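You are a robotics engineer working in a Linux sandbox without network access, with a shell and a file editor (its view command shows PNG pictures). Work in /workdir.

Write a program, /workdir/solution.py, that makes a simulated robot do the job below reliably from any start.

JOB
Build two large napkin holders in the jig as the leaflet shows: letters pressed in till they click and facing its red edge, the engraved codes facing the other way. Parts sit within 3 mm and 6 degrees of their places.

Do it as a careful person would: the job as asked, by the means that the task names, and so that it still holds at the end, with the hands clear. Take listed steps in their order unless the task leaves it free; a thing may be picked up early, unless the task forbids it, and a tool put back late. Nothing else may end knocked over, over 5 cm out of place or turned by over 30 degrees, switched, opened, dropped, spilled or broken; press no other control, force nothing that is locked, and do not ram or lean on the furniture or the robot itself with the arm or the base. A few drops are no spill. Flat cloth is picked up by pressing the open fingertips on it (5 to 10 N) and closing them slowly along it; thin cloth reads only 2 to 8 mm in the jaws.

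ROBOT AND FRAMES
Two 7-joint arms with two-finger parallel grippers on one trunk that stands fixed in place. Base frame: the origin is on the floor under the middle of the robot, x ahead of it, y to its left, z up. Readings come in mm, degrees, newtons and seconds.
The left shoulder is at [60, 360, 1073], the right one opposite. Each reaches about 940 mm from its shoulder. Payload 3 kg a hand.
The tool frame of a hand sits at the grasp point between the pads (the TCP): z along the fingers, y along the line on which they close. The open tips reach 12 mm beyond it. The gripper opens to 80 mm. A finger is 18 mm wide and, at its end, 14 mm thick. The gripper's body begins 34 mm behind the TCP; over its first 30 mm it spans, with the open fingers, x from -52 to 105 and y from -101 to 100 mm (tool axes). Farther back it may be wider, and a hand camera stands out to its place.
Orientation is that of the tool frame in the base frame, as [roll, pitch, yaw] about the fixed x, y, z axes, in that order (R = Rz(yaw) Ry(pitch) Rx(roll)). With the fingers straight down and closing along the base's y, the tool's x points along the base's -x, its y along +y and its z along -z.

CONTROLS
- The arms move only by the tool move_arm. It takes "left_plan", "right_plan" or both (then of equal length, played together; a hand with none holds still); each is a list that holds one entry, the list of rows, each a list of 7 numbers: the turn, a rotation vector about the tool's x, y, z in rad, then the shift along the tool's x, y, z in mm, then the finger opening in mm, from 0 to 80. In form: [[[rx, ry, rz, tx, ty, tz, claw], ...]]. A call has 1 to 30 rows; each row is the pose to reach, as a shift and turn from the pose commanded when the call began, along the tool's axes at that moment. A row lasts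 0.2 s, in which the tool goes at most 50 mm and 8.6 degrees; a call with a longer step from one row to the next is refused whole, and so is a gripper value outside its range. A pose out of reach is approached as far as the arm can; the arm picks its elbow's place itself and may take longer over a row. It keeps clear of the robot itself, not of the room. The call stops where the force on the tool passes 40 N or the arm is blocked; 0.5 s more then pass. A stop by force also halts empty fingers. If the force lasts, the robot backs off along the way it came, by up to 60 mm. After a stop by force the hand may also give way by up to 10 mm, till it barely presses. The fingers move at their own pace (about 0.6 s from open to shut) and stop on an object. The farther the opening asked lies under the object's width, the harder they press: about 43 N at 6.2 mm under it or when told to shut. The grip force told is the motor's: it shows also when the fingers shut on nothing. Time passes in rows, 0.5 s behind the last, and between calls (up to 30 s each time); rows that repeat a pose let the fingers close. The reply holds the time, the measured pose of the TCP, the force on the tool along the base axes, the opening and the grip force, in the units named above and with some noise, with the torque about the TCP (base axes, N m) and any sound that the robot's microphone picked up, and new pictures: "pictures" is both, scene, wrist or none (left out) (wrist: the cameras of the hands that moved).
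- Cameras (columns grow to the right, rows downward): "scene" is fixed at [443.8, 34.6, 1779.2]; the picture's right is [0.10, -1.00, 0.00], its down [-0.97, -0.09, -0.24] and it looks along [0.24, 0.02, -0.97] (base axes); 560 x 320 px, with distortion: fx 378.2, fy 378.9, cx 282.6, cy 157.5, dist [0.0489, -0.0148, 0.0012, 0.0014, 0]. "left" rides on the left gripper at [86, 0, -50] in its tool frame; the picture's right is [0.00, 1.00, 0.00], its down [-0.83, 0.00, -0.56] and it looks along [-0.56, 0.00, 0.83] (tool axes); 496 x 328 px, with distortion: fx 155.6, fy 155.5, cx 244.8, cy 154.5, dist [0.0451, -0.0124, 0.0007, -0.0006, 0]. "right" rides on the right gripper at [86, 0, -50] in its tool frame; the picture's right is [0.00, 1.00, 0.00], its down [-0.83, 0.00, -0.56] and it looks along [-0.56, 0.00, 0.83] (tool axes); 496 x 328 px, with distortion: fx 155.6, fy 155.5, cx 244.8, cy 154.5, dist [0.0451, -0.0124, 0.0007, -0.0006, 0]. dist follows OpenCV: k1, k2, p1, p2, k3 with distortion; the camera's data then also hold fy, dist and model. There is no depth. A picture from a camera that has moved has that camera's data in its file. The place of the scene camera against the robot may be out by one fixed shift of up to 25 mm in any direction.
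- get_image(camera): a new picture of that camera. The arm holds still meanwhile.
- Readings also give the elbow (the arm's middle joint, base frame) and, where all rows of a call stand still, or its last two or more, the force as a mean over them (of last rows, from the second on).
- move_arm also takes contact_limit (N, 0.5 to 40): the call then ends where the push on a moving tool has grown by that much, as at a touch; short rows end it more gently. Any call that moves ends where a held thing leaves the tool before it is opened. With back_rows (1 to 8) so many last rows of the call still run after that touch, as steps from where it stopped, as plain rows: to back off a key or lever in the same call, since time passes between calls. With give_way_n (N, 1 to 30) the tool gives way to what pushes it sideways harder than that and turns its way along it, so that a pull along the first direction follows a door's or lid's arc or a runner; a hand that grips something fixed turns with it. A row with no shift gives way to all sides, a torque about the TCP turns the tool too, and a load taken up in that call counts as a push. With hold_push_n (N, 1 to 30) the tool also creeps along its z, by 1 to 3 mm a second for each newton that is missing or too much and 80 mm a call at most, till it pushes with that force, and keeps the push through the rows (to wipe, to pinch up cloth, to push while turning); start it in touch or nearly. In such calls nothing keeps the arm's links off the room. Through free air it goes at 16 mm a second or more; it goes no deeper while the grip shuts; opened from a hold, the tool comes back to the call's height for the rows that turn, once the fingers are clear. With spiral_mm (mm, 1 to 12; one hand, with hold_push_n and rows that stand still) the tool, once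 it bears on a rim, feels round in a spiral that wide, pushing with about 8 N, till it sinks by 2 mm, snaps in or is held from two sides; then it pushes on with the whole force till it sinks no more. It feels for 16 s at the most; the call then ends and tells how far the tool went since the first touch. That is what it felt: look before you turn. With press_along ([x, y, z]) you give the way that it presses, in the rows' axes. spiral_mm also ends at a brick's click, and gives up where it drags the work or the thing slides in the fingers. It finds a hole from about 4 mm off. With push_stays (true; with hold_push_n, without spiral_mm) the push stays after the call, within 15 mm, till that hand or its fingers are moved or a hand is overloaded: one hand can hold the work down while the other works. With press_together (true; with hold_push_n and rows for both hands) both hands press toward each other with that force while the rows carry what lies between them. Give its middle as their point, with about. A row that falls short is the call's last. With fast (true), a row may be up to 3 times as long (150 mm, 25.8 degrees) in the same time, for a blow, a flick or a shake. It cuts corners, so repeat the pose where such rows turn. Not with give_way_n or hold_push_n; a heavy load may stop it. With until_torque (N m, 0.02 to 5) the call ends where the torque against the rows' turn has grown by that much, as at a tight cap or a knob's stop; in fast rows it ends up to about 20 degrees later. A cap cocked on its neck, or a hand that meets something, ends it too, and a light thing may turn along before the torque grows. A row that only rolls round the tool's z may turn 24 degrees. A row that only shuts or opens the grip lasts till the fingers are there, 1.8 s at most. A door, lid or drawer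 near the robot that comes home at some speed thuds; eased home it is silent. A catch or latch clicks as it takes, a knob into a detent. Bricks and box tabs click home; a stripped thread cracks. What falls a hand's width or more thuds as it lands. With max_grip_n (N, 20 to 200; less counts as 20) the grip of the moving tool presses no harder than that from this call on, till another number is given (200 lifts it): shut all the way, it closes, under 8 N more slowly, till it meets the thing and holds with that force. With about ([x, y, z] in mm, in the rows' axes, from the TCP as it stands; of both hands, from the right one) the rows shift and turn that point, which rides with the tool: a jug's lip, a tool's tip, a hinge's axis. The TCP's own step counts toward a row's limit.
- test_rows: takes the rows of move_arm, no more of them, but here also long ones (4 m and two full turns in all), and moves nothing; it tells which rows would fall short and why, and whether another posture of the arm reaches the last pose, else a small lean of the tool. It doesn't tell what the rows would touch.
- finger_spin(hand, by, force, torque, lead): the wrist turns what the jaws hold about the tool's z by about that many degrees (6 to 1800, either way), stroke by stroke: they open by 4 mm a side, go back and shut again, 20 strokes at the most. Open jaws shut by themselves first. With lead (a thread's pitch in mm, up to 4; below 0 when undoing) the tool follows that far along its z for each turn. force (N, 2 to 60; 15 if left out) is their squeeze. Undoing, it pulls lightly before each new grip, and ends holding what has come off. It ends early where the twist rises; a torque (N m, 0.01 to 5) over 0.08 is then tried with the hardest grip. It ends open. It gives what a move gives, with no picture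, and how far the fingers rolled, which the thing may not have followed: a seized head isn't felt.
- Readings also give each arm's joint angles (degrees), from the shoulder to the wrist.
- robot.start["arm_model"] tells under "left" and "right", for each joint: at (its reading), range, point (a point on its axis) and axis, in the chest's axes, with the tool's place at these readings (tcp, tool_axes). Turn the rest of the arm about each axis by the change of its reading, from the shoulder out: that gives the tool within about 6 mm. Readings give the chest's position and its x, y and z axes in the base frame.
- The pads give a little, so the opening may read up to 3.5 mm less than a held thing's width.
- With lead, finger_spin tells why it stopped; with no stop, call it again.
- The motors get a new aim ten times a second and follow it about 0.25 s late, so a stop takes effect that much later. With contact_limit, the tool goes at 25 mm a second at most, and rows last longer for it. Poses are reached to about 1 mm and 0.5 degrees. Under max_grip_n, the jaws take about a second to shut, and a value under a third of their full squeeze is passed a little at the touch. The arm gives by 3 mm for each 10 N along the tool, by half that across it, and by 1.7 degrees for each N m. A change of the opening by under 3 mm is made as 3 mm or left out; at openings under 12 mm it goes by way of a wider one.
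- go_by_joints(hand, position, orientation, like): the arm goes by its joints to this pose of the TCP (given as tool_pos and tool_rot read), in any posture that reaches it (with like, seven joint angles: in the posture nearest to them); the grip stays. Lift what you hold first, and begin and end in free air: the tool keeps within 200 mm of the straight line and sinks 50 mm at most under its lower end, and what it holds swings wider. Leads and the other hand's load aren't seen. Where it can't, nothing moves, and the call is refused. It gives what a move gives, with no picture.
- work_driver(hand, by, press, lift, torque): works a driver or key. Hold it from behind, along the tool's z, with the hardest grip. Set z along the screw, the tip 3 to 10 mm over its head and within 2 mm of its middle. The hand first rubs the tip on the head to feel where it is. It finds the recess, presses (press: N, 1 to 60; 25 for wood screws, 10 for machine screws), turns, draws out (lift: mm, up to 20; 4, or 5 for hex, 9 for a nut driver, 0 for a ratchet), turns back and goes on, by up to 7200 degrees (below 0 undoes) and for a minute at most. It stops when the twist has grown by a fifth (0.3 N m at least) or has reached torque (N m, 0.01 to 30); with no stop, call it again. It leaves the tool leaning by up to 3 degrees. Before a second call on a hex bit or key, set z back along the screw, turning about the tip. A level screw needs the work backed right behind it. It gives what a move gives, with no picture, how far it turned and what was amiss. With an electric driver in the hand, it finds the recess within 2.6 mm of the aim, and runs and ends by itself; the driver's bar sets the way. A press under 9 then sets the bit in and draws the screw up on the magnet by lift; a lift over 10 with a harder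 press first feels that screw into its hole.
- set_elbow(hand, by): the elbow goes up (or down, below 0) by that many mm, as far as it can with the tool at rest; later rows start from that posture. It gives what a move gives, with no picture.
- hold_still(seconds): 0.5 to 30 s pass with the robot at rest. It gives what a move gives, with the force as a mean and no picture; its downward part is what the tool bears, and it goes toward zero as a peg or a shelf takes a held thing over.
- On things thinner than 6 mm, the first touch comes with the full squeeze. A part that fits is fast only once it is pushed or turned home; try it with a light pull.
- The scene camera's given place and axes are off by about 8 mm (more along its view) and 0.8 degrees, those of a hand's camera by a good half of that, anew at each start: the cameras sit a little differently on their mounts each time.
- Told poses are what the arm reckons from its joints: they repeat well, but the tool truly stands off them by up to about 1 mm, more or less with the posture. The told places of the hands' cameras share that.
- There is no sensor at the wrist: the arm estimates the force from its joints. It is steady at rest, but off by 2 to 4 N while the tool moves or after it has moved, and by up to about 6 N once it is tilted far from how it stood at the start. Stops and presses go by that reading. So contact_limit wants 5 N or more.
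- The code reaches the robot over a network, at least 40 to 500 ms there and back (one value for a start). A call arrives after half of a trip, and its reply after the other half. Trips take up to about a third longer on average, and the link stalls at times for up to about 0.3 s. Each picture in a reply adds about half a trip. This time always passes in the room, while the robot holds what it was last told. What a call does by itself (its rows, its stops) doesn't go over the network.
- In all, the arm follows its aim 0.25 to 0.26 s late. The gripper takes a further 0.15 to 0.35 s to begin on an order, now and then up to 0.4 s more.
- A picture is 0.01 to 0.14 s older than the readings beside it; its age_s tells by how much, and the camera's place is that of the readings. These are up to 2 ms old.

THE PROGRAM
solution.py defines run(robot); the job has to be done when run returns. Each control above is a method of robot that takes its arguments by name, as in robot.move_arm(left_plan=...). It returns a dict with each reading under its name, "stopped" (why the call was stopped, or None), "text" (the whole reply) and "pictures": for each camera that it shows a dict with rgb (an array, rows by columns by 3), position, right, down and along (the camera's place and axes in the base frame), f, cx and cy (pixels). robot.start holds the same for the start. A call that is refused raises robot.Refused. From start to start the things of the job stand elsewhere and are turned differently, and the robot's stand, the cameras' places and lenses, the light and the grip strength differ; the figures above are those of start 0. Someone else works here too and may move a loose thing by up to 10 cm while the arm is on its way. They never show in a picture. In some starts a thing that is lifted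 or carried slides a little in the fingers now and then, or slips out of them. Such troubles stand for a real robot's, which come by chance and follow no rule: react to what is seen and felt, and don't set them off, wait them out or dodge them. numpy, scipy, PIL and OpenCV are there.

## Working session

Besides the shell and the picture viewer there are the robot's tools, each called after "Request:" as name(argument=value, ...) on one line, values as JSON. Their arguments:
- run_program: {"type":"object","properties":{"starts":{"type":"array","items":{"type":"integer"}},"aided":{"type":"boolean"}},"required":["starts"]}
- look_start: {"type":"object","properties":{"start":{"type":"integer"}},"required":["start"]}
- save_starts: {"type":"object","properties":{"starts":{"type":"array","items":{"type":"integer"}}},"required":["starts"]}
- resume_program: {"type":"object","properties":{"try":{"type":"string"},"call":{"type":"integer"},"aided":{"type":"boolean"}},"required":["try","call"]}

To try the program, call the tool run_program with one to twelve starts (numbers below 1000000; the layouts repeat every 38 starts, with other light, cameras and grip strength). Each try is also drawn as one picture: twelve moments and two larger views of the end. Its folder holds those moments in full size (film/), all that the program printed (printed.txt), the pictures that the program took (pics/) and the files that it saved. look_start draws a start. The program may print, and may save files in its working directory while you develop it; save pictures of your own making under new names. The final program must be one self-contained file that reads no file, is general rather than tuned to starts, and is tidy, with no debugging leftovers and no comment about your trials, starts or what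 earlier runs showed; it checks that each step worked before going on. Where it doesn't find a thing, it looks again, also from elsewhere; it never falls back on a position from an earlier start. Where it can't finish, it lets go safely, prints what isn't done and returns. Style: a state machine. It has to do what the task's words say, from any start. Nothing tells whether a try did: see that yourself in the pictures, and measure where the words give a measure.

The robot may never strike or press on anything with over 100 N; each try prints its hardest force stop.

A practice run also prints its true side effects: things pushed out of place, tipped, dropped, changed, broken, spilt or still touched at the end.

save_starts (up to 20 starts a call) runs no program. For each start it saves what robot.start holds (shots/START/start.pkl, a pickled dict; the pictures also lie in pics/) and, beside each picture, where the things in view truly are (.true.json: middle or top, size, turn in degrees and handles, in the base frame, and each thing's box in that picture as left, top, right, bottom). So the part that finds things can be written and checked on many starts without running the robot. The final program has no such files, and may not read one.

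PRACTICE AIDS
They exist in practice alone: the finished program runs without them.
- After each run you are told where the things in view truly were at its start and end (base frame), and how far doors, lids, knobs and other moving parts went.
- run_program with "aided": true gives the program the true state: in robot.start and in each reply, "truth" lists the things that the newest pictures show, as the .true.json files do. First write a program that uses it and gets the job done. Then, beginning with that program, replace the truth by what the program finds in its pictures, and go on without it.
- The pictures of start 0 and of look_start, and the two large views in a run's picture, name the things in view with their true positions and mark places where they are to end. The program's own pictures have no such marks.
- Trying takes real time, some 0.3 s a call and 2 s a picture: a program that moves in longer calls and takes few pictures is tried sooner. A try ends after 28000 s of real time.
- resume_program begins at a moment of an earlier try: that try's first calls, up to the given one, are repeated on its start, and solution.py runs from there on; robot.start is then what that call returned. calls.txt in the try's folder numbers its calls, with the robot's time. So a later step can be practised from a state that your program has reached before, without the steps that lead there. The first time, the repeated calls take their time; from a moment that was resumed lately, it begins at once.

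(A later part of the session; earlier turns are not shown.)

Request:
run_program(starts=[1,3,4,6,12,15,17,19,21,26,31,36], aided=true)

```text
start 1: the program ran to its end; ended at 2499 s after 1434 calls; force stops 11, the hardest at 52 N; side effects: none; picture: runs/085_start1/film.png
truly, at the start (base frame, mm): large slotted foot middle [555.0, 320.0, 758.0], turned -90.0 degrees; large engraved plate middle [645.0, 320.0, 804.0], turned -90.0 degrees; large drilled plate middle [778.0, 320.0, 797.0], turned -90.0 degrees; large slotted foot middle [555.0, -310.0, 758.0], turned -90.0 degrees; large engraved plate middle [645.0, -310.0, 804.0], turned -90.0 degrees; large drilled plate middle [778.0, -310.0, 797.0], turned -90.0 degrees; large letter k middle [626.0, 146.0, 755.0], turned -90.0 degrees; large letter n middle [626.0, 74.0, 755.0], turned -90.0 degrees; large digit eight middle [558.0, 110.0, 755.0], turned -90.0 degrees; large digit five middle [558.0, 162.0, 755.0], turned -90.0 degrees; large digit eight middle [558.0, 58.0, 755.0], turned -90.0 degrees; large letter k middle [626.0, -136.0, 755.0], turned -90.0 degrees; large letter n middle [626.0, -64.0, 755.0], turned -90.0 degrees; large digit eight middle [558.0, -48.0, 755.0], turned -90.0 degrees; large digit five middle [558.0, -152.0, 755.0], turned -90.0 degrees; large digit eight middle [558.0, -100.0, 755.0], turned -90.0 degrees
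truly, at the end (base frame, mm): large slotted foot middle [755.0, 100.0, 753.0], turned -90.0 degrees; large engraved plate middle [655.0, -23.0, 761.0], turned -136.0 degrees; large drilled plate middle [737.0, -90.0, 806.0], turned -90.0 degrees; large slotted foot middle [755.0, -90.0, 753.0], turned -90.0 degrees; large engraved plate middle [645.0, -310.0, 804.0], turned -90.0 degrees; large drilled plate middle [733.0, 101.0, 805.0], turned -91.0 degrees; large letter k middle [730.0, 122.0, 830.0], turned -91.0 degrees; large letter n middle [729.0, 82.0, 830.0], turned -91.0 degrees; large digit eight middle [730.0, 124.0, 785.0], turned -91.0 degrees; large digit five middle [729.0, 102.0, 785.0], turned -91.0 degrees; large digit eight middle [729.0, 79.0, 785.0], turned -91.0 degrees; large letter k middle [735.0, -70.0, 830.0], turned -90.0 degrees; large letter n middle [735.0, -110.0, 830.0], turned -90.0 degrees; large digit eight middle [732.0, -112.0, 785.0], turned -90.0 degrees; large digit five middle [732.0, -90.0, 785.0], turned -90.0 degrees; large digit eight middle [732.0, -67.0, 785.0], turned -90.0 degrees
Not done: the left engraved plate is not fitted; the right engraved plate is not fitted

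start 3: the program ran to its end; ended at 4360 s after 2410 calls; force stops 0; side effects: none; picture: runs/085_start3/film.png
truly, at the start (base frame, mm): large slotted foot middle [605.0, 370.0, 758.0], turned -90.0 degrees; large engraved plate middle [695.0, 370.0, 804.0], turned -90.0 degrees; large drilled plate middle [828.0, 370.0, 797.0], turned -90.0 degrees; large slotted foot middle [605.0, -260.0, 758.0], turned -90.0 degrees; large engraved plate middle [695.0, -260.0, 804.0], turned -90.0 degrees; large drilled plate middle [827.0, -260.0, 797.0], turned -90.0 degrees; large letter k middle [676.0, 196.0, 755.0], turned -90.0 degrees; large letter n middle [676.0, 124.0, 755.0], turned -90.0 degrees; large digit eight middle [608.0, 160.0, 755.0], turned -90.0 degrees; large digit five middle [608.0, 212.0, 755.0], turned -90.0 degrees; large digit eight middle [608.0, 108.0, 755.0], turned -90.0 degrees; large letter k middle [676.0, -86.0, 755.0], turned -90.0 degrees; large letter n middle [676.0, -14.0, 755.0], turned -90.0 degrees; large digit eight middle [608.0, 2.0, 755.0], turned -90.0 degrees; large digit five middle [608.0, -102.0, 755.0], turned -90.0 degrees; large digit eight middle [608.0, -50.0, 755.0], turned -90.0 degrees
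truly, at the end (base frame, mm): large slotted foot middle [805.0, 150.0, 753.0], turned -90.0 degrees; large engraved plate middle [828.0, 151.0, 806.0], turned 90.0 degrees; large drilled plate middle [783.0, -41.0, 805.0], turned -89.0 degrees; large slotted foot middle [805.0, -41.0, 753.0], turned -90.0 degrees; large engraved plate middle [831.0, -5.0, 814.0], turned -90.0 degrees; large drilled plate middle [783.0, 150.0, 805.0], turned -90.0 degrees; large letter k middle [780.0, 171.0, 830.0], turned -90.0 degrees; large letter n middle [780.0, 131.0, 830.0], turned -90.0 degrees; large digit five middle [605.0, -53.0, 760.0], turned 95.0 degrees; large digit eight middle [608.0, 108.0, 755.0], turned -90.0 degrees; large letter k middle [779.0, -20.0, 830.0], turned -89.0 degrees; large letter n middle [780.0, -60.0, 830.0], turned -89.0 degrees; large digit eight middle [608.0, 2.0, 755.0], turned -90.0 degrees; large digit five middle [608.0, -102.0, 755.0], turned -90.0 degrees; large digit eight middle [617.0, -38.0, 756.0], turned 2.0 degrees; napkin holder leaflet middle [1016.0, -23.0, 873.0], turned -89.0 degrees
stopped

start 4: the program ran to its end; ended at 4233 s after 2565 calls; force stops 1, the hardest at 46 N; side effects: nh sign02 on the floor; picture: runs/085_start4/film.png
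truly, at the start (base frame, mm): large slotted foot middle [655.0, 320.0, 758.0], turned -90.0 degrees; large engraved plate middle [745.0, 320.0, 804.0], turned -90.0 degrees; large drilled plate middle [878.0, 320.0, 797.0], turned -90.0 degrees; large slotted foot middle [655.0, -310.0, 758.0], turned -90.0 degrees; large engraved plate middle [745.0, -310.0, 804.0], turned -90.0 degrees; large drilled plate middle [877.0, -310.0, 797.0], turned -90.0 degrees; large letter k middle [726.0, 146.0, 755.0], turned -90.0 degrees; large letter n middle [726.0, 74.0, 755.0], turned -90.0 degrees; large digit eight middle [658.0, 110.0, 755.0], turned -90.0 degrees; large digit five middle [658.0, 162.0, 755.0], turned -90.0 degrees; large digit eight middle [658.0, 58.0, 755.0], turned -90.0 degrees; large letter k middle [726.0, -136.0, 755.0], turned -90.0 degrees; large letter n middle [726.0, -64.0, 755.0], turned -90.0 degrees; large digit eight middle [658.0, -48.0, 755.0], turned -90.0 degrees; large digit five middle [658.0, -152.0, 755.0], turned -90.0 degrees; large digit eight middle [658.0, -100.0, 755.0], turned -90.0 degrees
truly, at the end (base frame, mm): large slotted foot middle [856.0, 100.0, 753.0], turned -90.0 degrees; large engraved plate middle [745.0, 320.0, 804.0], turned -90.0 degrees; large drilled plate middle [795.0, 175.0, 775.0], turned -89.0 degrees; large slotted foot middle [855.0, -90.0, 753.0], turned -90.0 degrees; large engraved plate middle [745.0, -310.0, 804.0], turned -90.0 degrees; large drilled plate middle [848.0, 100.0, 808.0], turned -90.0 degrees; large letter k middle [727.0, 147.0, 755.0], turned -89.0 degrees; large letter n middle [714.0, 66.0, 755.0], turned -91.0 degrees; large digit five middle [658.0, 163.0, 755.0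], turned -91.0 degrees; large digit eight middle [658.0, 58.0, 755.0], turned -90.0 degrees; large letter k middle [726.0, -136.0, 755.0], turned -90.0 degrees; large letter n middle [715.0, -72.0, 755.0], turned -90.0 degrees; large digit eight middle [658.0, -48.0, 755.0], turned -90.0 degrees; large digit five middle [658.0, -152.0, 755.0], turned -90.0 degrees; large digit eight middle [658.0, -100.0, 755.0], turned -90.0 degrees; napkin holder leaflet middle [1114.0, 104.0, 873.0], turned -88.0 degrees
stopped

start 6: the program ran to its end; ended at 2261 s after 1296 calls; force stops 0; side effects: none; picture: runs/085_start6/film.png
truly, at the start (base frame, mm): large slotted foot middle [655.0, 270.0, 758.0], turned -90.0 degrees; large engraved plate middle [745.0, 270.0, 804.0], turned -90.0 degrees; large drilled plate middle [878.0, 270.0, 797.0], turned -90.0 degrees; large slotted foot middle [655.0, -360.0, 758.0], turned -90.0 degrees; large engraved plate middle [745.0, -360.0, 804.0], turned -90.0 degrees; large drilled plate middle [877.0, -360.0, 797.0], turned -90.0 degrees; large letter k middle [726.0, 96.0, 755.0], turned -90.0 degrees; large letter n middle [726.0, 24.0, 755.0], turned -90.0 degrees; large digit eight middle [658.0, 60.0, 755.0], turned -90.0 degrees; large digit five middle [658.0, 112.0, 755.0], turned -90.0 degrees; large digit eight middle [658.0, 8.0, 755.0], turned -90.0 degrees; large letter k middle [726.0, -186.0, 755.0], turned -90.0 degrees; large letter n middle [726.0, -114.0, 755.0], turned -90.0 degrees; large digit eight middle [658.0, -98.0, 755.0], turned -90.0 degrees; large digit five middle [658.0, -202.0, 755.0], turned -90.0 degrees; large digit eight middle [658.0, -150.0, 755.0], turned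 -90.0 degrees
truly, at the end (base frame, mm): large slotted foot middle [855.0, 49.0, 753.0], turned -90.0 degrees; large engraved plate middle [877.0, 49.0, 806.0], turned 90.0 degrees; large drilled plate middle [833.0, -141.0, 805.0], turned -90.0 degrees; large slotted foot middle [855.0, -141.0, 753.0], turned -90.0 degrees; large engraved plate middle [877.0, -140.0, 806.0], turned 90.0 degrees; large drilled plate middle [833.0, 50.0, 805.0], turned -90.0 degrees; large letter k middle [829.0, 70.0, 830.0], turned -90.0 degrees; large letter n middle [829.0, 31.0, 830.0], turned -90.0 degrees; large digit eight middle [829.0, 73.0, 785.0], turned -90.0 degrees; large digit five middle [829.0, 51.0, 785.0], turned -90.0 degrees; large digit eight middle [829.0, 28.0, 785.0], turned -90.0 degrees; large letter k middle [829.0, -120.0, 830.0], turned -90.0 degrees; large letter n middle [829.0, -160.0, 830.0], turned -90.0 degrees; large digit eight middle [829.0, -163.0, 785.0], turned -90.0 degrees; large digit five middle [829.0, -140.0, 785.0], turned -90.0 degrees; large digit eight middle [829.0, -118.0, 785.0], turned -90.0 degrees
Both napkin holders are built.

start 12: the program ran to its end; ended at 4438 s after 2718 calls; force stops 0; side effects: nh menu0 on the floor; picture: runs/085_start12/film.png
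truly, at the start (base frame, mm): large slotted foot middle [605.0, 420.0, 758.0], turned -90.0 degrees; large engraved plate middle [695.0, 420.0, 804.0], turned -90.0 degrees; large drilled plate middle [828.0, 420.0, 797.0], turned -90.0 degrees; large slotted foot middle [605.0, -210.0, 758.0], turned -90.0 degrees; large engraved plate middle [695.0, -210.0, 804.0], turned -90.0 degrees; large drilled plate middle [828.0, -210.0, 797.0], turned -90.0 degrees; large letter k middle [676.0, 246.0, 755.0], turned -90.0 degrees; large letter n middle [676.0, 174.0, 755.0], turned -90.0 degrees; large digit eight middle [608.0, 210.0, 755.0], turned -90.0 degrees; large digit five middle [608.0, 262.0, 755.0], turned -90.0 degrees; large digit eight middle [608.0, 158.0, 755.0], turned -90.0 degrees; large letter k middle [676.0, -36.0, 755.0], turned -90.0 degrees; large letter n middle [676.0, 36.0, 755.0], turned -90.0 degrees; large digit eight middle [608.0, 52.0, 755.0], turned -90.0 degrees; large digit five middle [608.0, -52.0, 755.0], turned -90.0 degrees; large digit eight middle [608.0, 0.0, 755.0], turned -90.0 degrees
truly, at the end (base frame, mm): large slotted foot middle [805.0, 200.0, 753.0], turned -90.0 degrees; large engraved plate middle [68.0, 524.0, 3.0], turned 120.0 degrees; large drilled plate middle [783.0, 9.0, 805.0], turned -89.0 degrees; large slotted foot middle [805.0, 10.0, 753.0], turned -90.0 degrees; large engraved plate middle [827.0, 10.0, 806.0], turned 90.0 degrees; large drilled plate middle [783.0, 201.0, 805.0], turned -91.0 degrees; large letter k middle [676.0, 247.0, 755.0], turned -90.0 degrees; large letter n middle [668.0, 148.0, 753.0], turned -56.0 degrees; large digit eight middle [780.0, 224.0, 785.0], turned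 -91.0 degrees; large digit five middle [779.0, 202.0, 785.0], turned -91.0 degrees; large digit eight middle [779.0, 179.0, 785.0], turned -91.0 degrees; large letter k middle [779.0, 30.0, 830.0], turned -89.0 degrees; large letter n middle [780.0, -10.0, 830.0], turned -89.0 degrees; large digit eight middle [780.0, -12.0, 785.0], turned -89.0 degrees; large digit five middle [779.0, 10.0, 785.0], turned -89.0 degrees; large digit eight middle [779.0, 33.0, 785.0], turned -89.0 degrees
stopped

start 15: the program ran to its end; ended at 2132 s after 1257 calls; force stops 0; side effects: none; picture: runs/085_start15/film.png
truly, at the start (base frame, mm): large slotted foot middle [605.0, 270.0, 758.0], turned -90.0 degrees; large engraved plate middle [695.0, 270.0, 804.0], turned -90.0 degrees; large drilled plate middle [828.0, 270.0, 797.0], turned -90.0 degrees; large slotted foot middle [605.0, -360.0, 758.0], turned -90.0 degrees; large engraved plate middle [695.0, -360.0, 804.0], turned -90.0 degrees; large drilled plate middle [828.0, -360.0, 797.0], turned -90.0 degrees; large letter k middle [676.0, 96.0, 755.0], turned -90.0 degrees; large letter n middle [676.0, 24.0, 755.0], turned -90.0 degrees; large digit eight middle [608.0, 60.0, 755.0], turned -90.0 degrees; large digit five middle [608.0, 112.0, 755.0], turned -90.0 degrees; large digit eight middle [608.0, 8.0, 755.0], turned -90.0 degrees; large letter k middle [676.0, -186.0, 755.0], turned -90.0 degrees; large letter n middle [676.0, -114.0, 755.0], turned -90.0 degrees; large digit eight middle [608.0, -98.0, 755.0], turned -90.0 degrees; large digit five middle [608.0, -202.0, 755.0], turned -90.0 degrees; large digit eight middle [608.0, -150.0, 755.0], turned -90.0 degrees
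truly, at the end (base frame, mm): large slotted foot middle [805.0, 50.0, 753.0], turned -90.0 degrees; large engraved plate middle [827.0, 50.0, 806.0], turned 90.0 degrees; large drilled plate middle [783.0, -140.0, 805.0], turned -89.0 degrees; large slotted foot middle [805.0, -140.0, 753.0], turned -90.0 degrees; large engraved plate middle [827.0, -139.0, 806.0], turned 90.0 degrees; large drilled plate middle [783.0, 50.0, 805.0], turned -91.0 degrees; large letter k middle [780.0, 71.0, 830.0], turned -91.0 degrees; large letter n middle [779.0, 31.0, 830.0], turned -91.0 degrees; large digit eight middle [780.0, 74.0, 785.0], turned -91.0 degrees; large digit five middle [779.0, 51.0, 785.0], turned -91.0 degrees; large digit eight middle [779.0, 29.0, 785.0], turned -91.0 degrees; large letter k middle [779.0, -120.0, 830.0], turned -89.0 degrees; large letter n middle [780.0, -159.0, 830.0], turned -89.0 degrees; large digit eight middle [780.0, -162.0, 785.0], turned -89.0 degrees; large digit five middle [779.0, -139.0, 785.0], turned -89.0 degrees; large digit eight middle [779.0, -117.0, 785.0], turned -89.0 degrees
Both napkin holders are built.

start 17: the program ran to its end; ended at 2132 s after 1242 calls; force stops 0; side effects: none; picture: runs/085_start17/film.png
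truly, at the start (base frame, mm): large slotted foot middle [655.0, 370.0, 758.0], turned -90.0 degrees; large engraved plate middle [745.0, 370.0, 804.0], turned -90.0 degrees; large drilled plate middle [878.0, 370.0, 797.0], turned -90.0 degrees; large slotted foot middle [655.0, -260.0, 758.0], turned -90.0 degrees; large engraved plate middle [745.0, -260.0, 804.0], turned -90.0 degrees; large drilled plate middle [878.0, -260.0, 797.0], turned -90.0 degrees; large letter k middle [726.0, 196.0, 755.0], turned -90.0 degrees; large letter n middle [726.0, 124.0, 755.0], turned -90.0 degrees; large digit eight middle [658.0, 160.0, 755.0], turned -90.0 degrees; large digit five middle [658.0, 212.0, 755.0], turned -90.0 degrees; large digit eight middle [658.0, 108.0, 755.0], turned -90.0 degrees; large letter k middle [726.0, -86.0, 755.0], turned -90.0 degrees; large letter n middle [726.0, -14.0, 755.0], turned -90.0 degrees; large digit eight middle [658.0, 2.0, 755.0], turned -90.0 degrees; large digit five middle [658.0, -102.0, 755.0], turned -90.0 degrees; large digit eight middle [658.0, -50.0, 755.0], turned -90.0 degrees
truly, at the end (base frame, mm): large slotted foot middle [855.0, 150.0, 753.0], turned -90.0 degrees; large engraved plate middle [877.0, 150.0, 805.0], turned 90.0 degrees; large drilled plate middle [938.0, 130.0, 752.0], turned -90.0 degrees; large slotted foot middle [855.0, -40.0, 753.0], turned -90.0 degrees; large engraved plate middle [745.0, -260.0, 804.0], turned -90.0 degrees; large drilled plate middle [833.0, 151.0, 805.0], turned -90.0 degrees; large letter k middle [830.0, 171.0, 830.0], turned -90.0 degrees; large letter n middle [830.0, 131.0, 830.0], turned -90.0 degrees; large digit eight middle [830.0, 174.0, 785.0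], turned -90.0 degrees; large digit five middle [830.0, 151.0, 785.0], turned -90.0 degrees; large digit eight middle [830.0, 129.0, 785.0], turned -90.0 degrees; large letter k middle [726.0, -86.0, 755.0], turned -90.0 degrees; large letter n middle [714.0, -25.0, 755.0], turned -85.0 degrees; large digit eight middle [658.0, 2.0, 755.0], turned -90.0 degrees; large digit five middle [658.0, -102.0, 755.0], turned -90.0 degrees; large digit eight middle [658.0, -50.0, 755.0], turned -90.0 degrees
Not done: the right drilled plate is not fitted; the right first 8 is not fitted; the right 5 is not fitted; the right last 8 is not fitted; the right K is not

start 19: the program ran to its end; ended at 4019 s after 1984 calls; force stops 0; side effects: none; picture: runs/085_start19/film.png
truly, at the start (base frame, mm): large slotted foot middle [505.0, 270.0, 758.0], turned -90.0 degrees; large engraved plate middle [595.0, 270.0, 804.0], turned -90.0 degrees; large drilled plate middle [728.0, 270.0, 797.0], turned -90.0 degrees; large slotted foot middle [505.0, -360.0, 758.0], turned -90.0 degrees; large engraved plate middle [595.0, -360.0, 804.0], turned -90.0 degrees; large drilled plate middle [727.0, -360.0, 797.0], turned -90.0 degrees; large letter k middle [576.0, 96.0, 755.0], turned -90.0 degrees; large letter n middle [576.0, 24.0, 755.0], turned -90.0 degrees; large digit eight middle [508.0, 60.0, 755.0], turned -90.0 degrees; large digit five middle [508.0, 112.0, 755.0], turned -90.0 degrees; large digit eight middle [508.0, 8.0, 755.0], turned -90.0 degrees; large letter k middle [576.0, -186.0, 755.0], turned -90.0 degrees; large letter n middle [576.0, -114.0, 755.0], turned -90.0 degrees; large digit eight middle [508.0, -98.0, 755.0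], turned -90.0 degrees; large digit five middle [508.0, -202.0, 755.0], turned -90.0 degrees; large digit eight middle [508.0, -150.0, 755.0], turned -90.0 degrees
truly, at the end (base frame, mm): large slotted foot middle [705.0, 50.0, 753.0], turned -90.0 degrees; large engraved plate middle [727.0, 50.0, 806.0], turned 89.0 degrees; large drilled plate middle [683.0, -141.0, 805.0], turned -90.0 degrees; large slotted foot middle [705.0, -141.0, 753.0], turned -90.0 degrees; large engraved plate middle [727.0, -141.0, 806.0], turned 90.0 degrees; large drilled plate middle [683.0, 51.0, 805.0], turned -91.0 degrees; large letter k middle [680.0, 71.0, 830.0], turned -91.0 degrees; large letter n middle [679.0, 32.0, 830.0], turned -91.0 degrees; large digit eight middle [680.0, 74.0, 785.0], turned -91.0 degrees; large digit five middle [679.0, 52.0, 785.0], turned -91.0 degrees; large digit eight middle [679.0, 29.0, 785.0], turned -91.0 degrees; large letter k middle [679.0, -120.0, 830.0], turned -90.0 degrees; large letter n middle [680.0, -160.0, 830.0], turned -90.0 degrees; large digit eight middle [680.0, -163.0, 785.0], turned -90.0 degrees; large digit five middle [680.0, -140.0, 785.0], turned -90.0 degrees; large digit eight middle [679.0, -118.0, 785.0], turned -90.0 degrees
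Both napkin holders are built.

start 21: the program ran to its end; ended at 2005 s after 1102 calls; force stops 1, the hardest at 43 N; side effects: none; picture: runs/085_start21/film.png
truly, at the start (base frame, mm): large slotted foot middle [555.0, 270.0, 758.0], turned -90.0 degrees; large engraved plate middle [645.0, 270.0, 804.0], turned -90.0 degrees; large drilled plate middle [778.0, 270.0, 797.0], turned -90.0 degrees; large slotted foot middle [555.0, -360.0, 758.0], turned -90.0 degrees; large engraved plate middle [645.0, -360.0, 804.0], turned -90.0 degrees; large drilled plate middle [778.0, -360.0, 797.0], turned -90.0 degrees; large letter k middle [626.0, 96.0, 755.0], turned -90.0 degrees; large letter n middle [626.0, 24.0, 755.0], turned -90.0 degrees; large digit eight middle [558.0, 60.0, 755.0], turned -90.0 degrees; large digit five middle [558.0, 112.0, 755.0], turned -90.0 degrees; large digit eight middle [558.0, 8.0, 755.0], turned -90.0 degrees; large letter k middle [626.0, -186.0, 755.0], turned -90.0 degrees; large letter n middle [626.0, -114.0, 755.0], turned -90.0 degrees; large digit eight middle [558.0, -98.0, 755.0], turned -90.0 degrees; large digit five middle [558.0, -202.0, 755.0], turned -90.0 degrees; large digit eight middle [558.0, -150.0, 755.0], turned -90.0 degrees
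truly, at the end (base frame, mm): large slotted foot middle [755.0, 50.0, 753.0], turned -90.0 degrees; large engraved plate middle [777.0, 50.0, 806.0], turned 89.0 degrees; large drilled plate middle [733.0, -140.0, 805.0], turned -89.0 degrees; large slotted foot middle [755.0, -140.0, 753.0], turned -90.0 degrees; large engraved plate middle [777.0, -139.0, 806.0], turned 90.0 degrees; large drilled plate middle [733.0, 50.0, 805.0], turned -91.0 degrees; large letter k middle [730.0, 71.0, 830.0], turned -91.0 degrees; large letter n middle [729.0, 31.0, 830.0], turned -91.0 degrees; large digit eight middle [730.0, 74.0, 785.0], turned -91.0 degrees; large digit five middle [729.0, 51.0, 785.0], turned -91.0 degrees; large digit eight middle [729.0, 29.0, 785.0], turned -91.0 degrees; large letter k middle [729.0, -119.0, 830.0], turned -89.0 degrees; large letter n middle [730.0, -159.0, 830.0], turned -89.0 degrees; large digit eight middle [730.0, -162.0, 785.0], turned -89.0 degrees; large digit five middle [729.0, -139.0, 785.0], turned -89.0 degrees; large digit eight middle [729.0, -117.0, 785.0], turned -89.0 degrees
Both napkin holders are built.

start 26: the program ran to its end; ended at 3795 s after 2088 calls; force stops 0; side effects: none; picture: runs/085_start26/film.png
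truly, at the start (base frame, mm): large slotted foot middle [605.0, 220.0, 758.0], turned -90.0 degrees; large engraved plate middle [695.0, 220.0, 804.0], turned -90.0 degrees; large drilled plate middle [828.0, 220.0, 797.0], turned -90.0 degrees; large slotted foot middle [605.0, -410.0, 758.0], turned -90.0 degrees; large engraved plate middle [695.0, -410.0, 804.0], turned -90.0 degrees; large drilled plate middle [828.0, -410.0, 797.0], turned -90.0 degrees; large letter k middle [676.0, 46.0, 755.0], turned -90.0 degrees; large letter n middle [676.0, -26.0, 755.0], turned -90.0 degrees; large digit eight middle [608.0, 10.0, 755.0], turned -90.0 degrees; large digit five middle [608.0, 62.0, 755.0], turned -90.0 degrees; large digit eight middle [608.0, -42.0, 755.0], turned -90.0 degrees; large letter k middle [676.0, -236.0, 755.0], turned -90.0 degrees; large letter n middle [676.0, -164.0, 755.0], turned -90.0 degrees; large digit eight middle [608.0, -148.0, 755.0], turned -90.0 degrees; large digit five middle [608.0, -252.0, 755.0], turned -90.0 degrees; large digit eight middle [608.0, -200.0, 755.0], turned -90.0 degrees
truly, at the end (base frame, mm): large slotted foot middle [805.0, 1.0, 753.0], turned -90.0 degrees; large engraved plate middle [875.0, -71.0, 754.0], turned -114.0 degrees; large drilled plate middle [783.0, -190.0, 805.0], turned -90.0 degrees; large slotted foot middle [805.0, -189.0, 753.0], turned -90.0 degrees; large engraved plate middle [829.0, -192.0, 809.0], turned 90.0 degrees; large drilled plate middle [782.0, 1.0, 805.0], turned -90.0 degrees; large letter k middle [779.0, 22.0, 830.0], turned -90.0 degrees; large letter n middle [779.0, -18.0, 830.0], turned -90.0 degrees; large digit eight middle [779.0, 24.0, 785.0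], turned -90.0 degrees; large digit five middle [779.0, 2.0, 785.0], turned -90.0 degrees; large digit eight middle [779.0, -21.0, 785.0], turned -90.0 degrees; large letter k middle [780.0, -169.0, 830.0], turned -90.0 degrees; large letter n middle [780.0, -209.0, 830.0], turned -90.0 degrees; large digit eight middle [780.0, -211.0, 785.0], turned -90.0 degrees; large digit five middle [780.0, -189.0, 785.0], turned -90.0 degrees; large digit eight middle [780.0, -166.0, 785.0], turned -90.0 degrees
Not done: the left engraved plate is not fitted

start 31: the program ran to its end; ended at 3825 s after 1819 calls; force stops 13, the hardest at 48 N; side effects: nh menu0 is still touched; picture: runs/085_start31/film.png
truly, at the start (base frame, mm): large slotted foot middle [555.0, 370.0, 758.0], turned -90.0 degrees; large engraved plate middle [645.0, 370.0, 804.0], turned -90.0 degrees; large drilled plate middle [778.0, 370.0, 797.0], turned -90.0 degrees; large slotted foot middle [555.0, -260.0, 758.0], turned -90.0 degrees; large engraved plate middle [645.0, -260.0, 804.0], turned -90.0 degrees; large drilled plate middle [778.0, -260.0, 797.0], turned -90.0 degrees; large letter k middle [626.0, 196.0, 755.0], turned -90.0 degrees; large letter n middle [626.0, 124.0, 755.0], turned -90.0 degrees; large digit eight middle [558.0, 160.0, 755.0], turned -90.0 degrees; large digit five middle [558.0, 212.0, 755.0], turned -90.0 degrees; large digit eight middle [558.0, 108.0, 755.0], turned -90.0 degrees; large letter k middle [626.0, -86.0, 755.0], turned -90.0 degrees; large letter n middle [626.0, -14.0, 755.0], turned -90.0 degrees; large digit eight middle [558.0, 2.0, 755.0], turned -90.0 degrees; large digit five middle [558.0, -102.0,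 755.0], turned -90.0 degrees; large digit eight middle [558.0, -50.0, 755.0], turned -90.0 degrees
truly, at the end (base frame, mm): large slotted foot middle [755.0, 150.0, 753.0], turned -90.0 degrees; large engraved plate middle [440.0, -440.0, 986.0], turned -135.0 degrees; large drilled plate middle [730.0, -39.0, 806.0], turned -90.0 degrees; large slotted foot middle [755.0, -39.0, 753.0], turned -90.0 degrees; large engraved plate middle [645.0, -264.0, 804.0], turned -90.0 degrees; large drilled plate middle [733.0, 151.0, 805.0], turned -91.0 degrees; large letter k middle [730.0, 172.0, 830.0], turned -91.0 degrees; large letter n middle [729.0, 132.0, 830.0], turned -91.0 degrees; large digit eight middle [730.0, 174.0, 785.0], turned -91.0 degrees; large digit five middle [729.0, 152.0, 785.0], turned -91.0 degrees; large digit eight middle [729.0, 129.0, 785.0], turned -91.0 degrees; large letter k middle [725.0, -18.0, 830.0], turned -90.0 degrees; large letter n middle [725.0, -58.0, 830.0], turned -90.0 degrees; large digit eight middle [728.0, -61.0, 785.0], turned -90.0 degrees; large digit five middle [728.0, -38.0, 785.0], turned -90.0 degrees; large digit eight middle [728.0, -16.0, 785.0], turned -90.0 degrees
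Not done: the left engraved plate is not fitted; the right engraved plate is not fitted

start 36: the program ran to its end; ended at 2322 s after 1275 calls; force stops 2, the hardest at 43 N; side effects: nh menu0 is still touched; picture: runs/085_start36/film.png
truly, at the start (base frame, mm): large slotted foot middle [505.0, 270.0, 758.0], turned -90.0 degrees; large engraved plate middle [595.0, 270.0, 804.0], turned -90.0 degrees; large drilled plate middle [728.0, 270.0, 797.0], turned -90.0 degrees; large slotted foot middle [505.0, -360.0, 758.0], turned -90.0 degrees; large engraved plate middle [595.0, -360.0, 804.0], turned -90.0 degrees; large drilled plate middle [728.0, -360.0, 797.0], turned -90.0 degrees; large letter k middle [576.0, 96.0, 755.0], turned -90.0 degrees; large letter n middle [576.0, 24.0, 755.0], turned -90.0 degrees; large digit eight middle [508.0, 60.0, 755.0], turned -90.0 degrees; large digit five middle [508.0, 112.0, 755.0], turned -90.0 degrees; large digit eight middle [508.0, 8.0, 755.0], turned -90.0 degrees; large letter k middle [576.0, -186.0, 755.0], turned -90.0 degrees; large letter n middle [576.0, -114.0, 755.0], turned -90.0 degrees; large digit eight middle [508.0, -98.0, 755.0], turned -90.0 degrees; large digit five middle [508.0, -202.0, 755.0], turned -90.0 degrees; large digit eight middle [508.0, -150.0, 755.0], turned -90.0 degrees
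truly, at the end (base frame, mm): large slotted foot middle [705.0, 50.0, 753.0], turned -90.0 degrees; large engraved plate middle [653.0, 2.0, 1044.0], turned -91.0 degrees; large drilled plate middle [683.0, -141.0, 805.0], turned -89.0 degrees; large slotted foot middle [705.0, -140.0, 753.0], turned -90.0 degrees; large engraved plate middle [595.0, -360.0, 804.0], turned -90.0 degrees; large drilled plate middle [683.0, 51.0, 805.0], turned -91.0 degrees; large letter k middle [679.0, 72.0, 830.0], turned -91.0 degrees; large letter n middle [679.0, 32.0, 830.0], turned -91.0 degrees; large digit eight middle [680.0, 74.0, 785.0], turned -91.0 degrees; large digit five middle [679.0, 52.0, 785.0], turned -91.0 degrees; large digit eight middle [679.0, 29.0, 785.0], turned -91.0 degrees; napkin holder leaflet middle [949.0, -12.0, 873.0], turned -97.0 degrees
Not done: the left engraved plate is not fitted; the right engraved plate is not fitted
```

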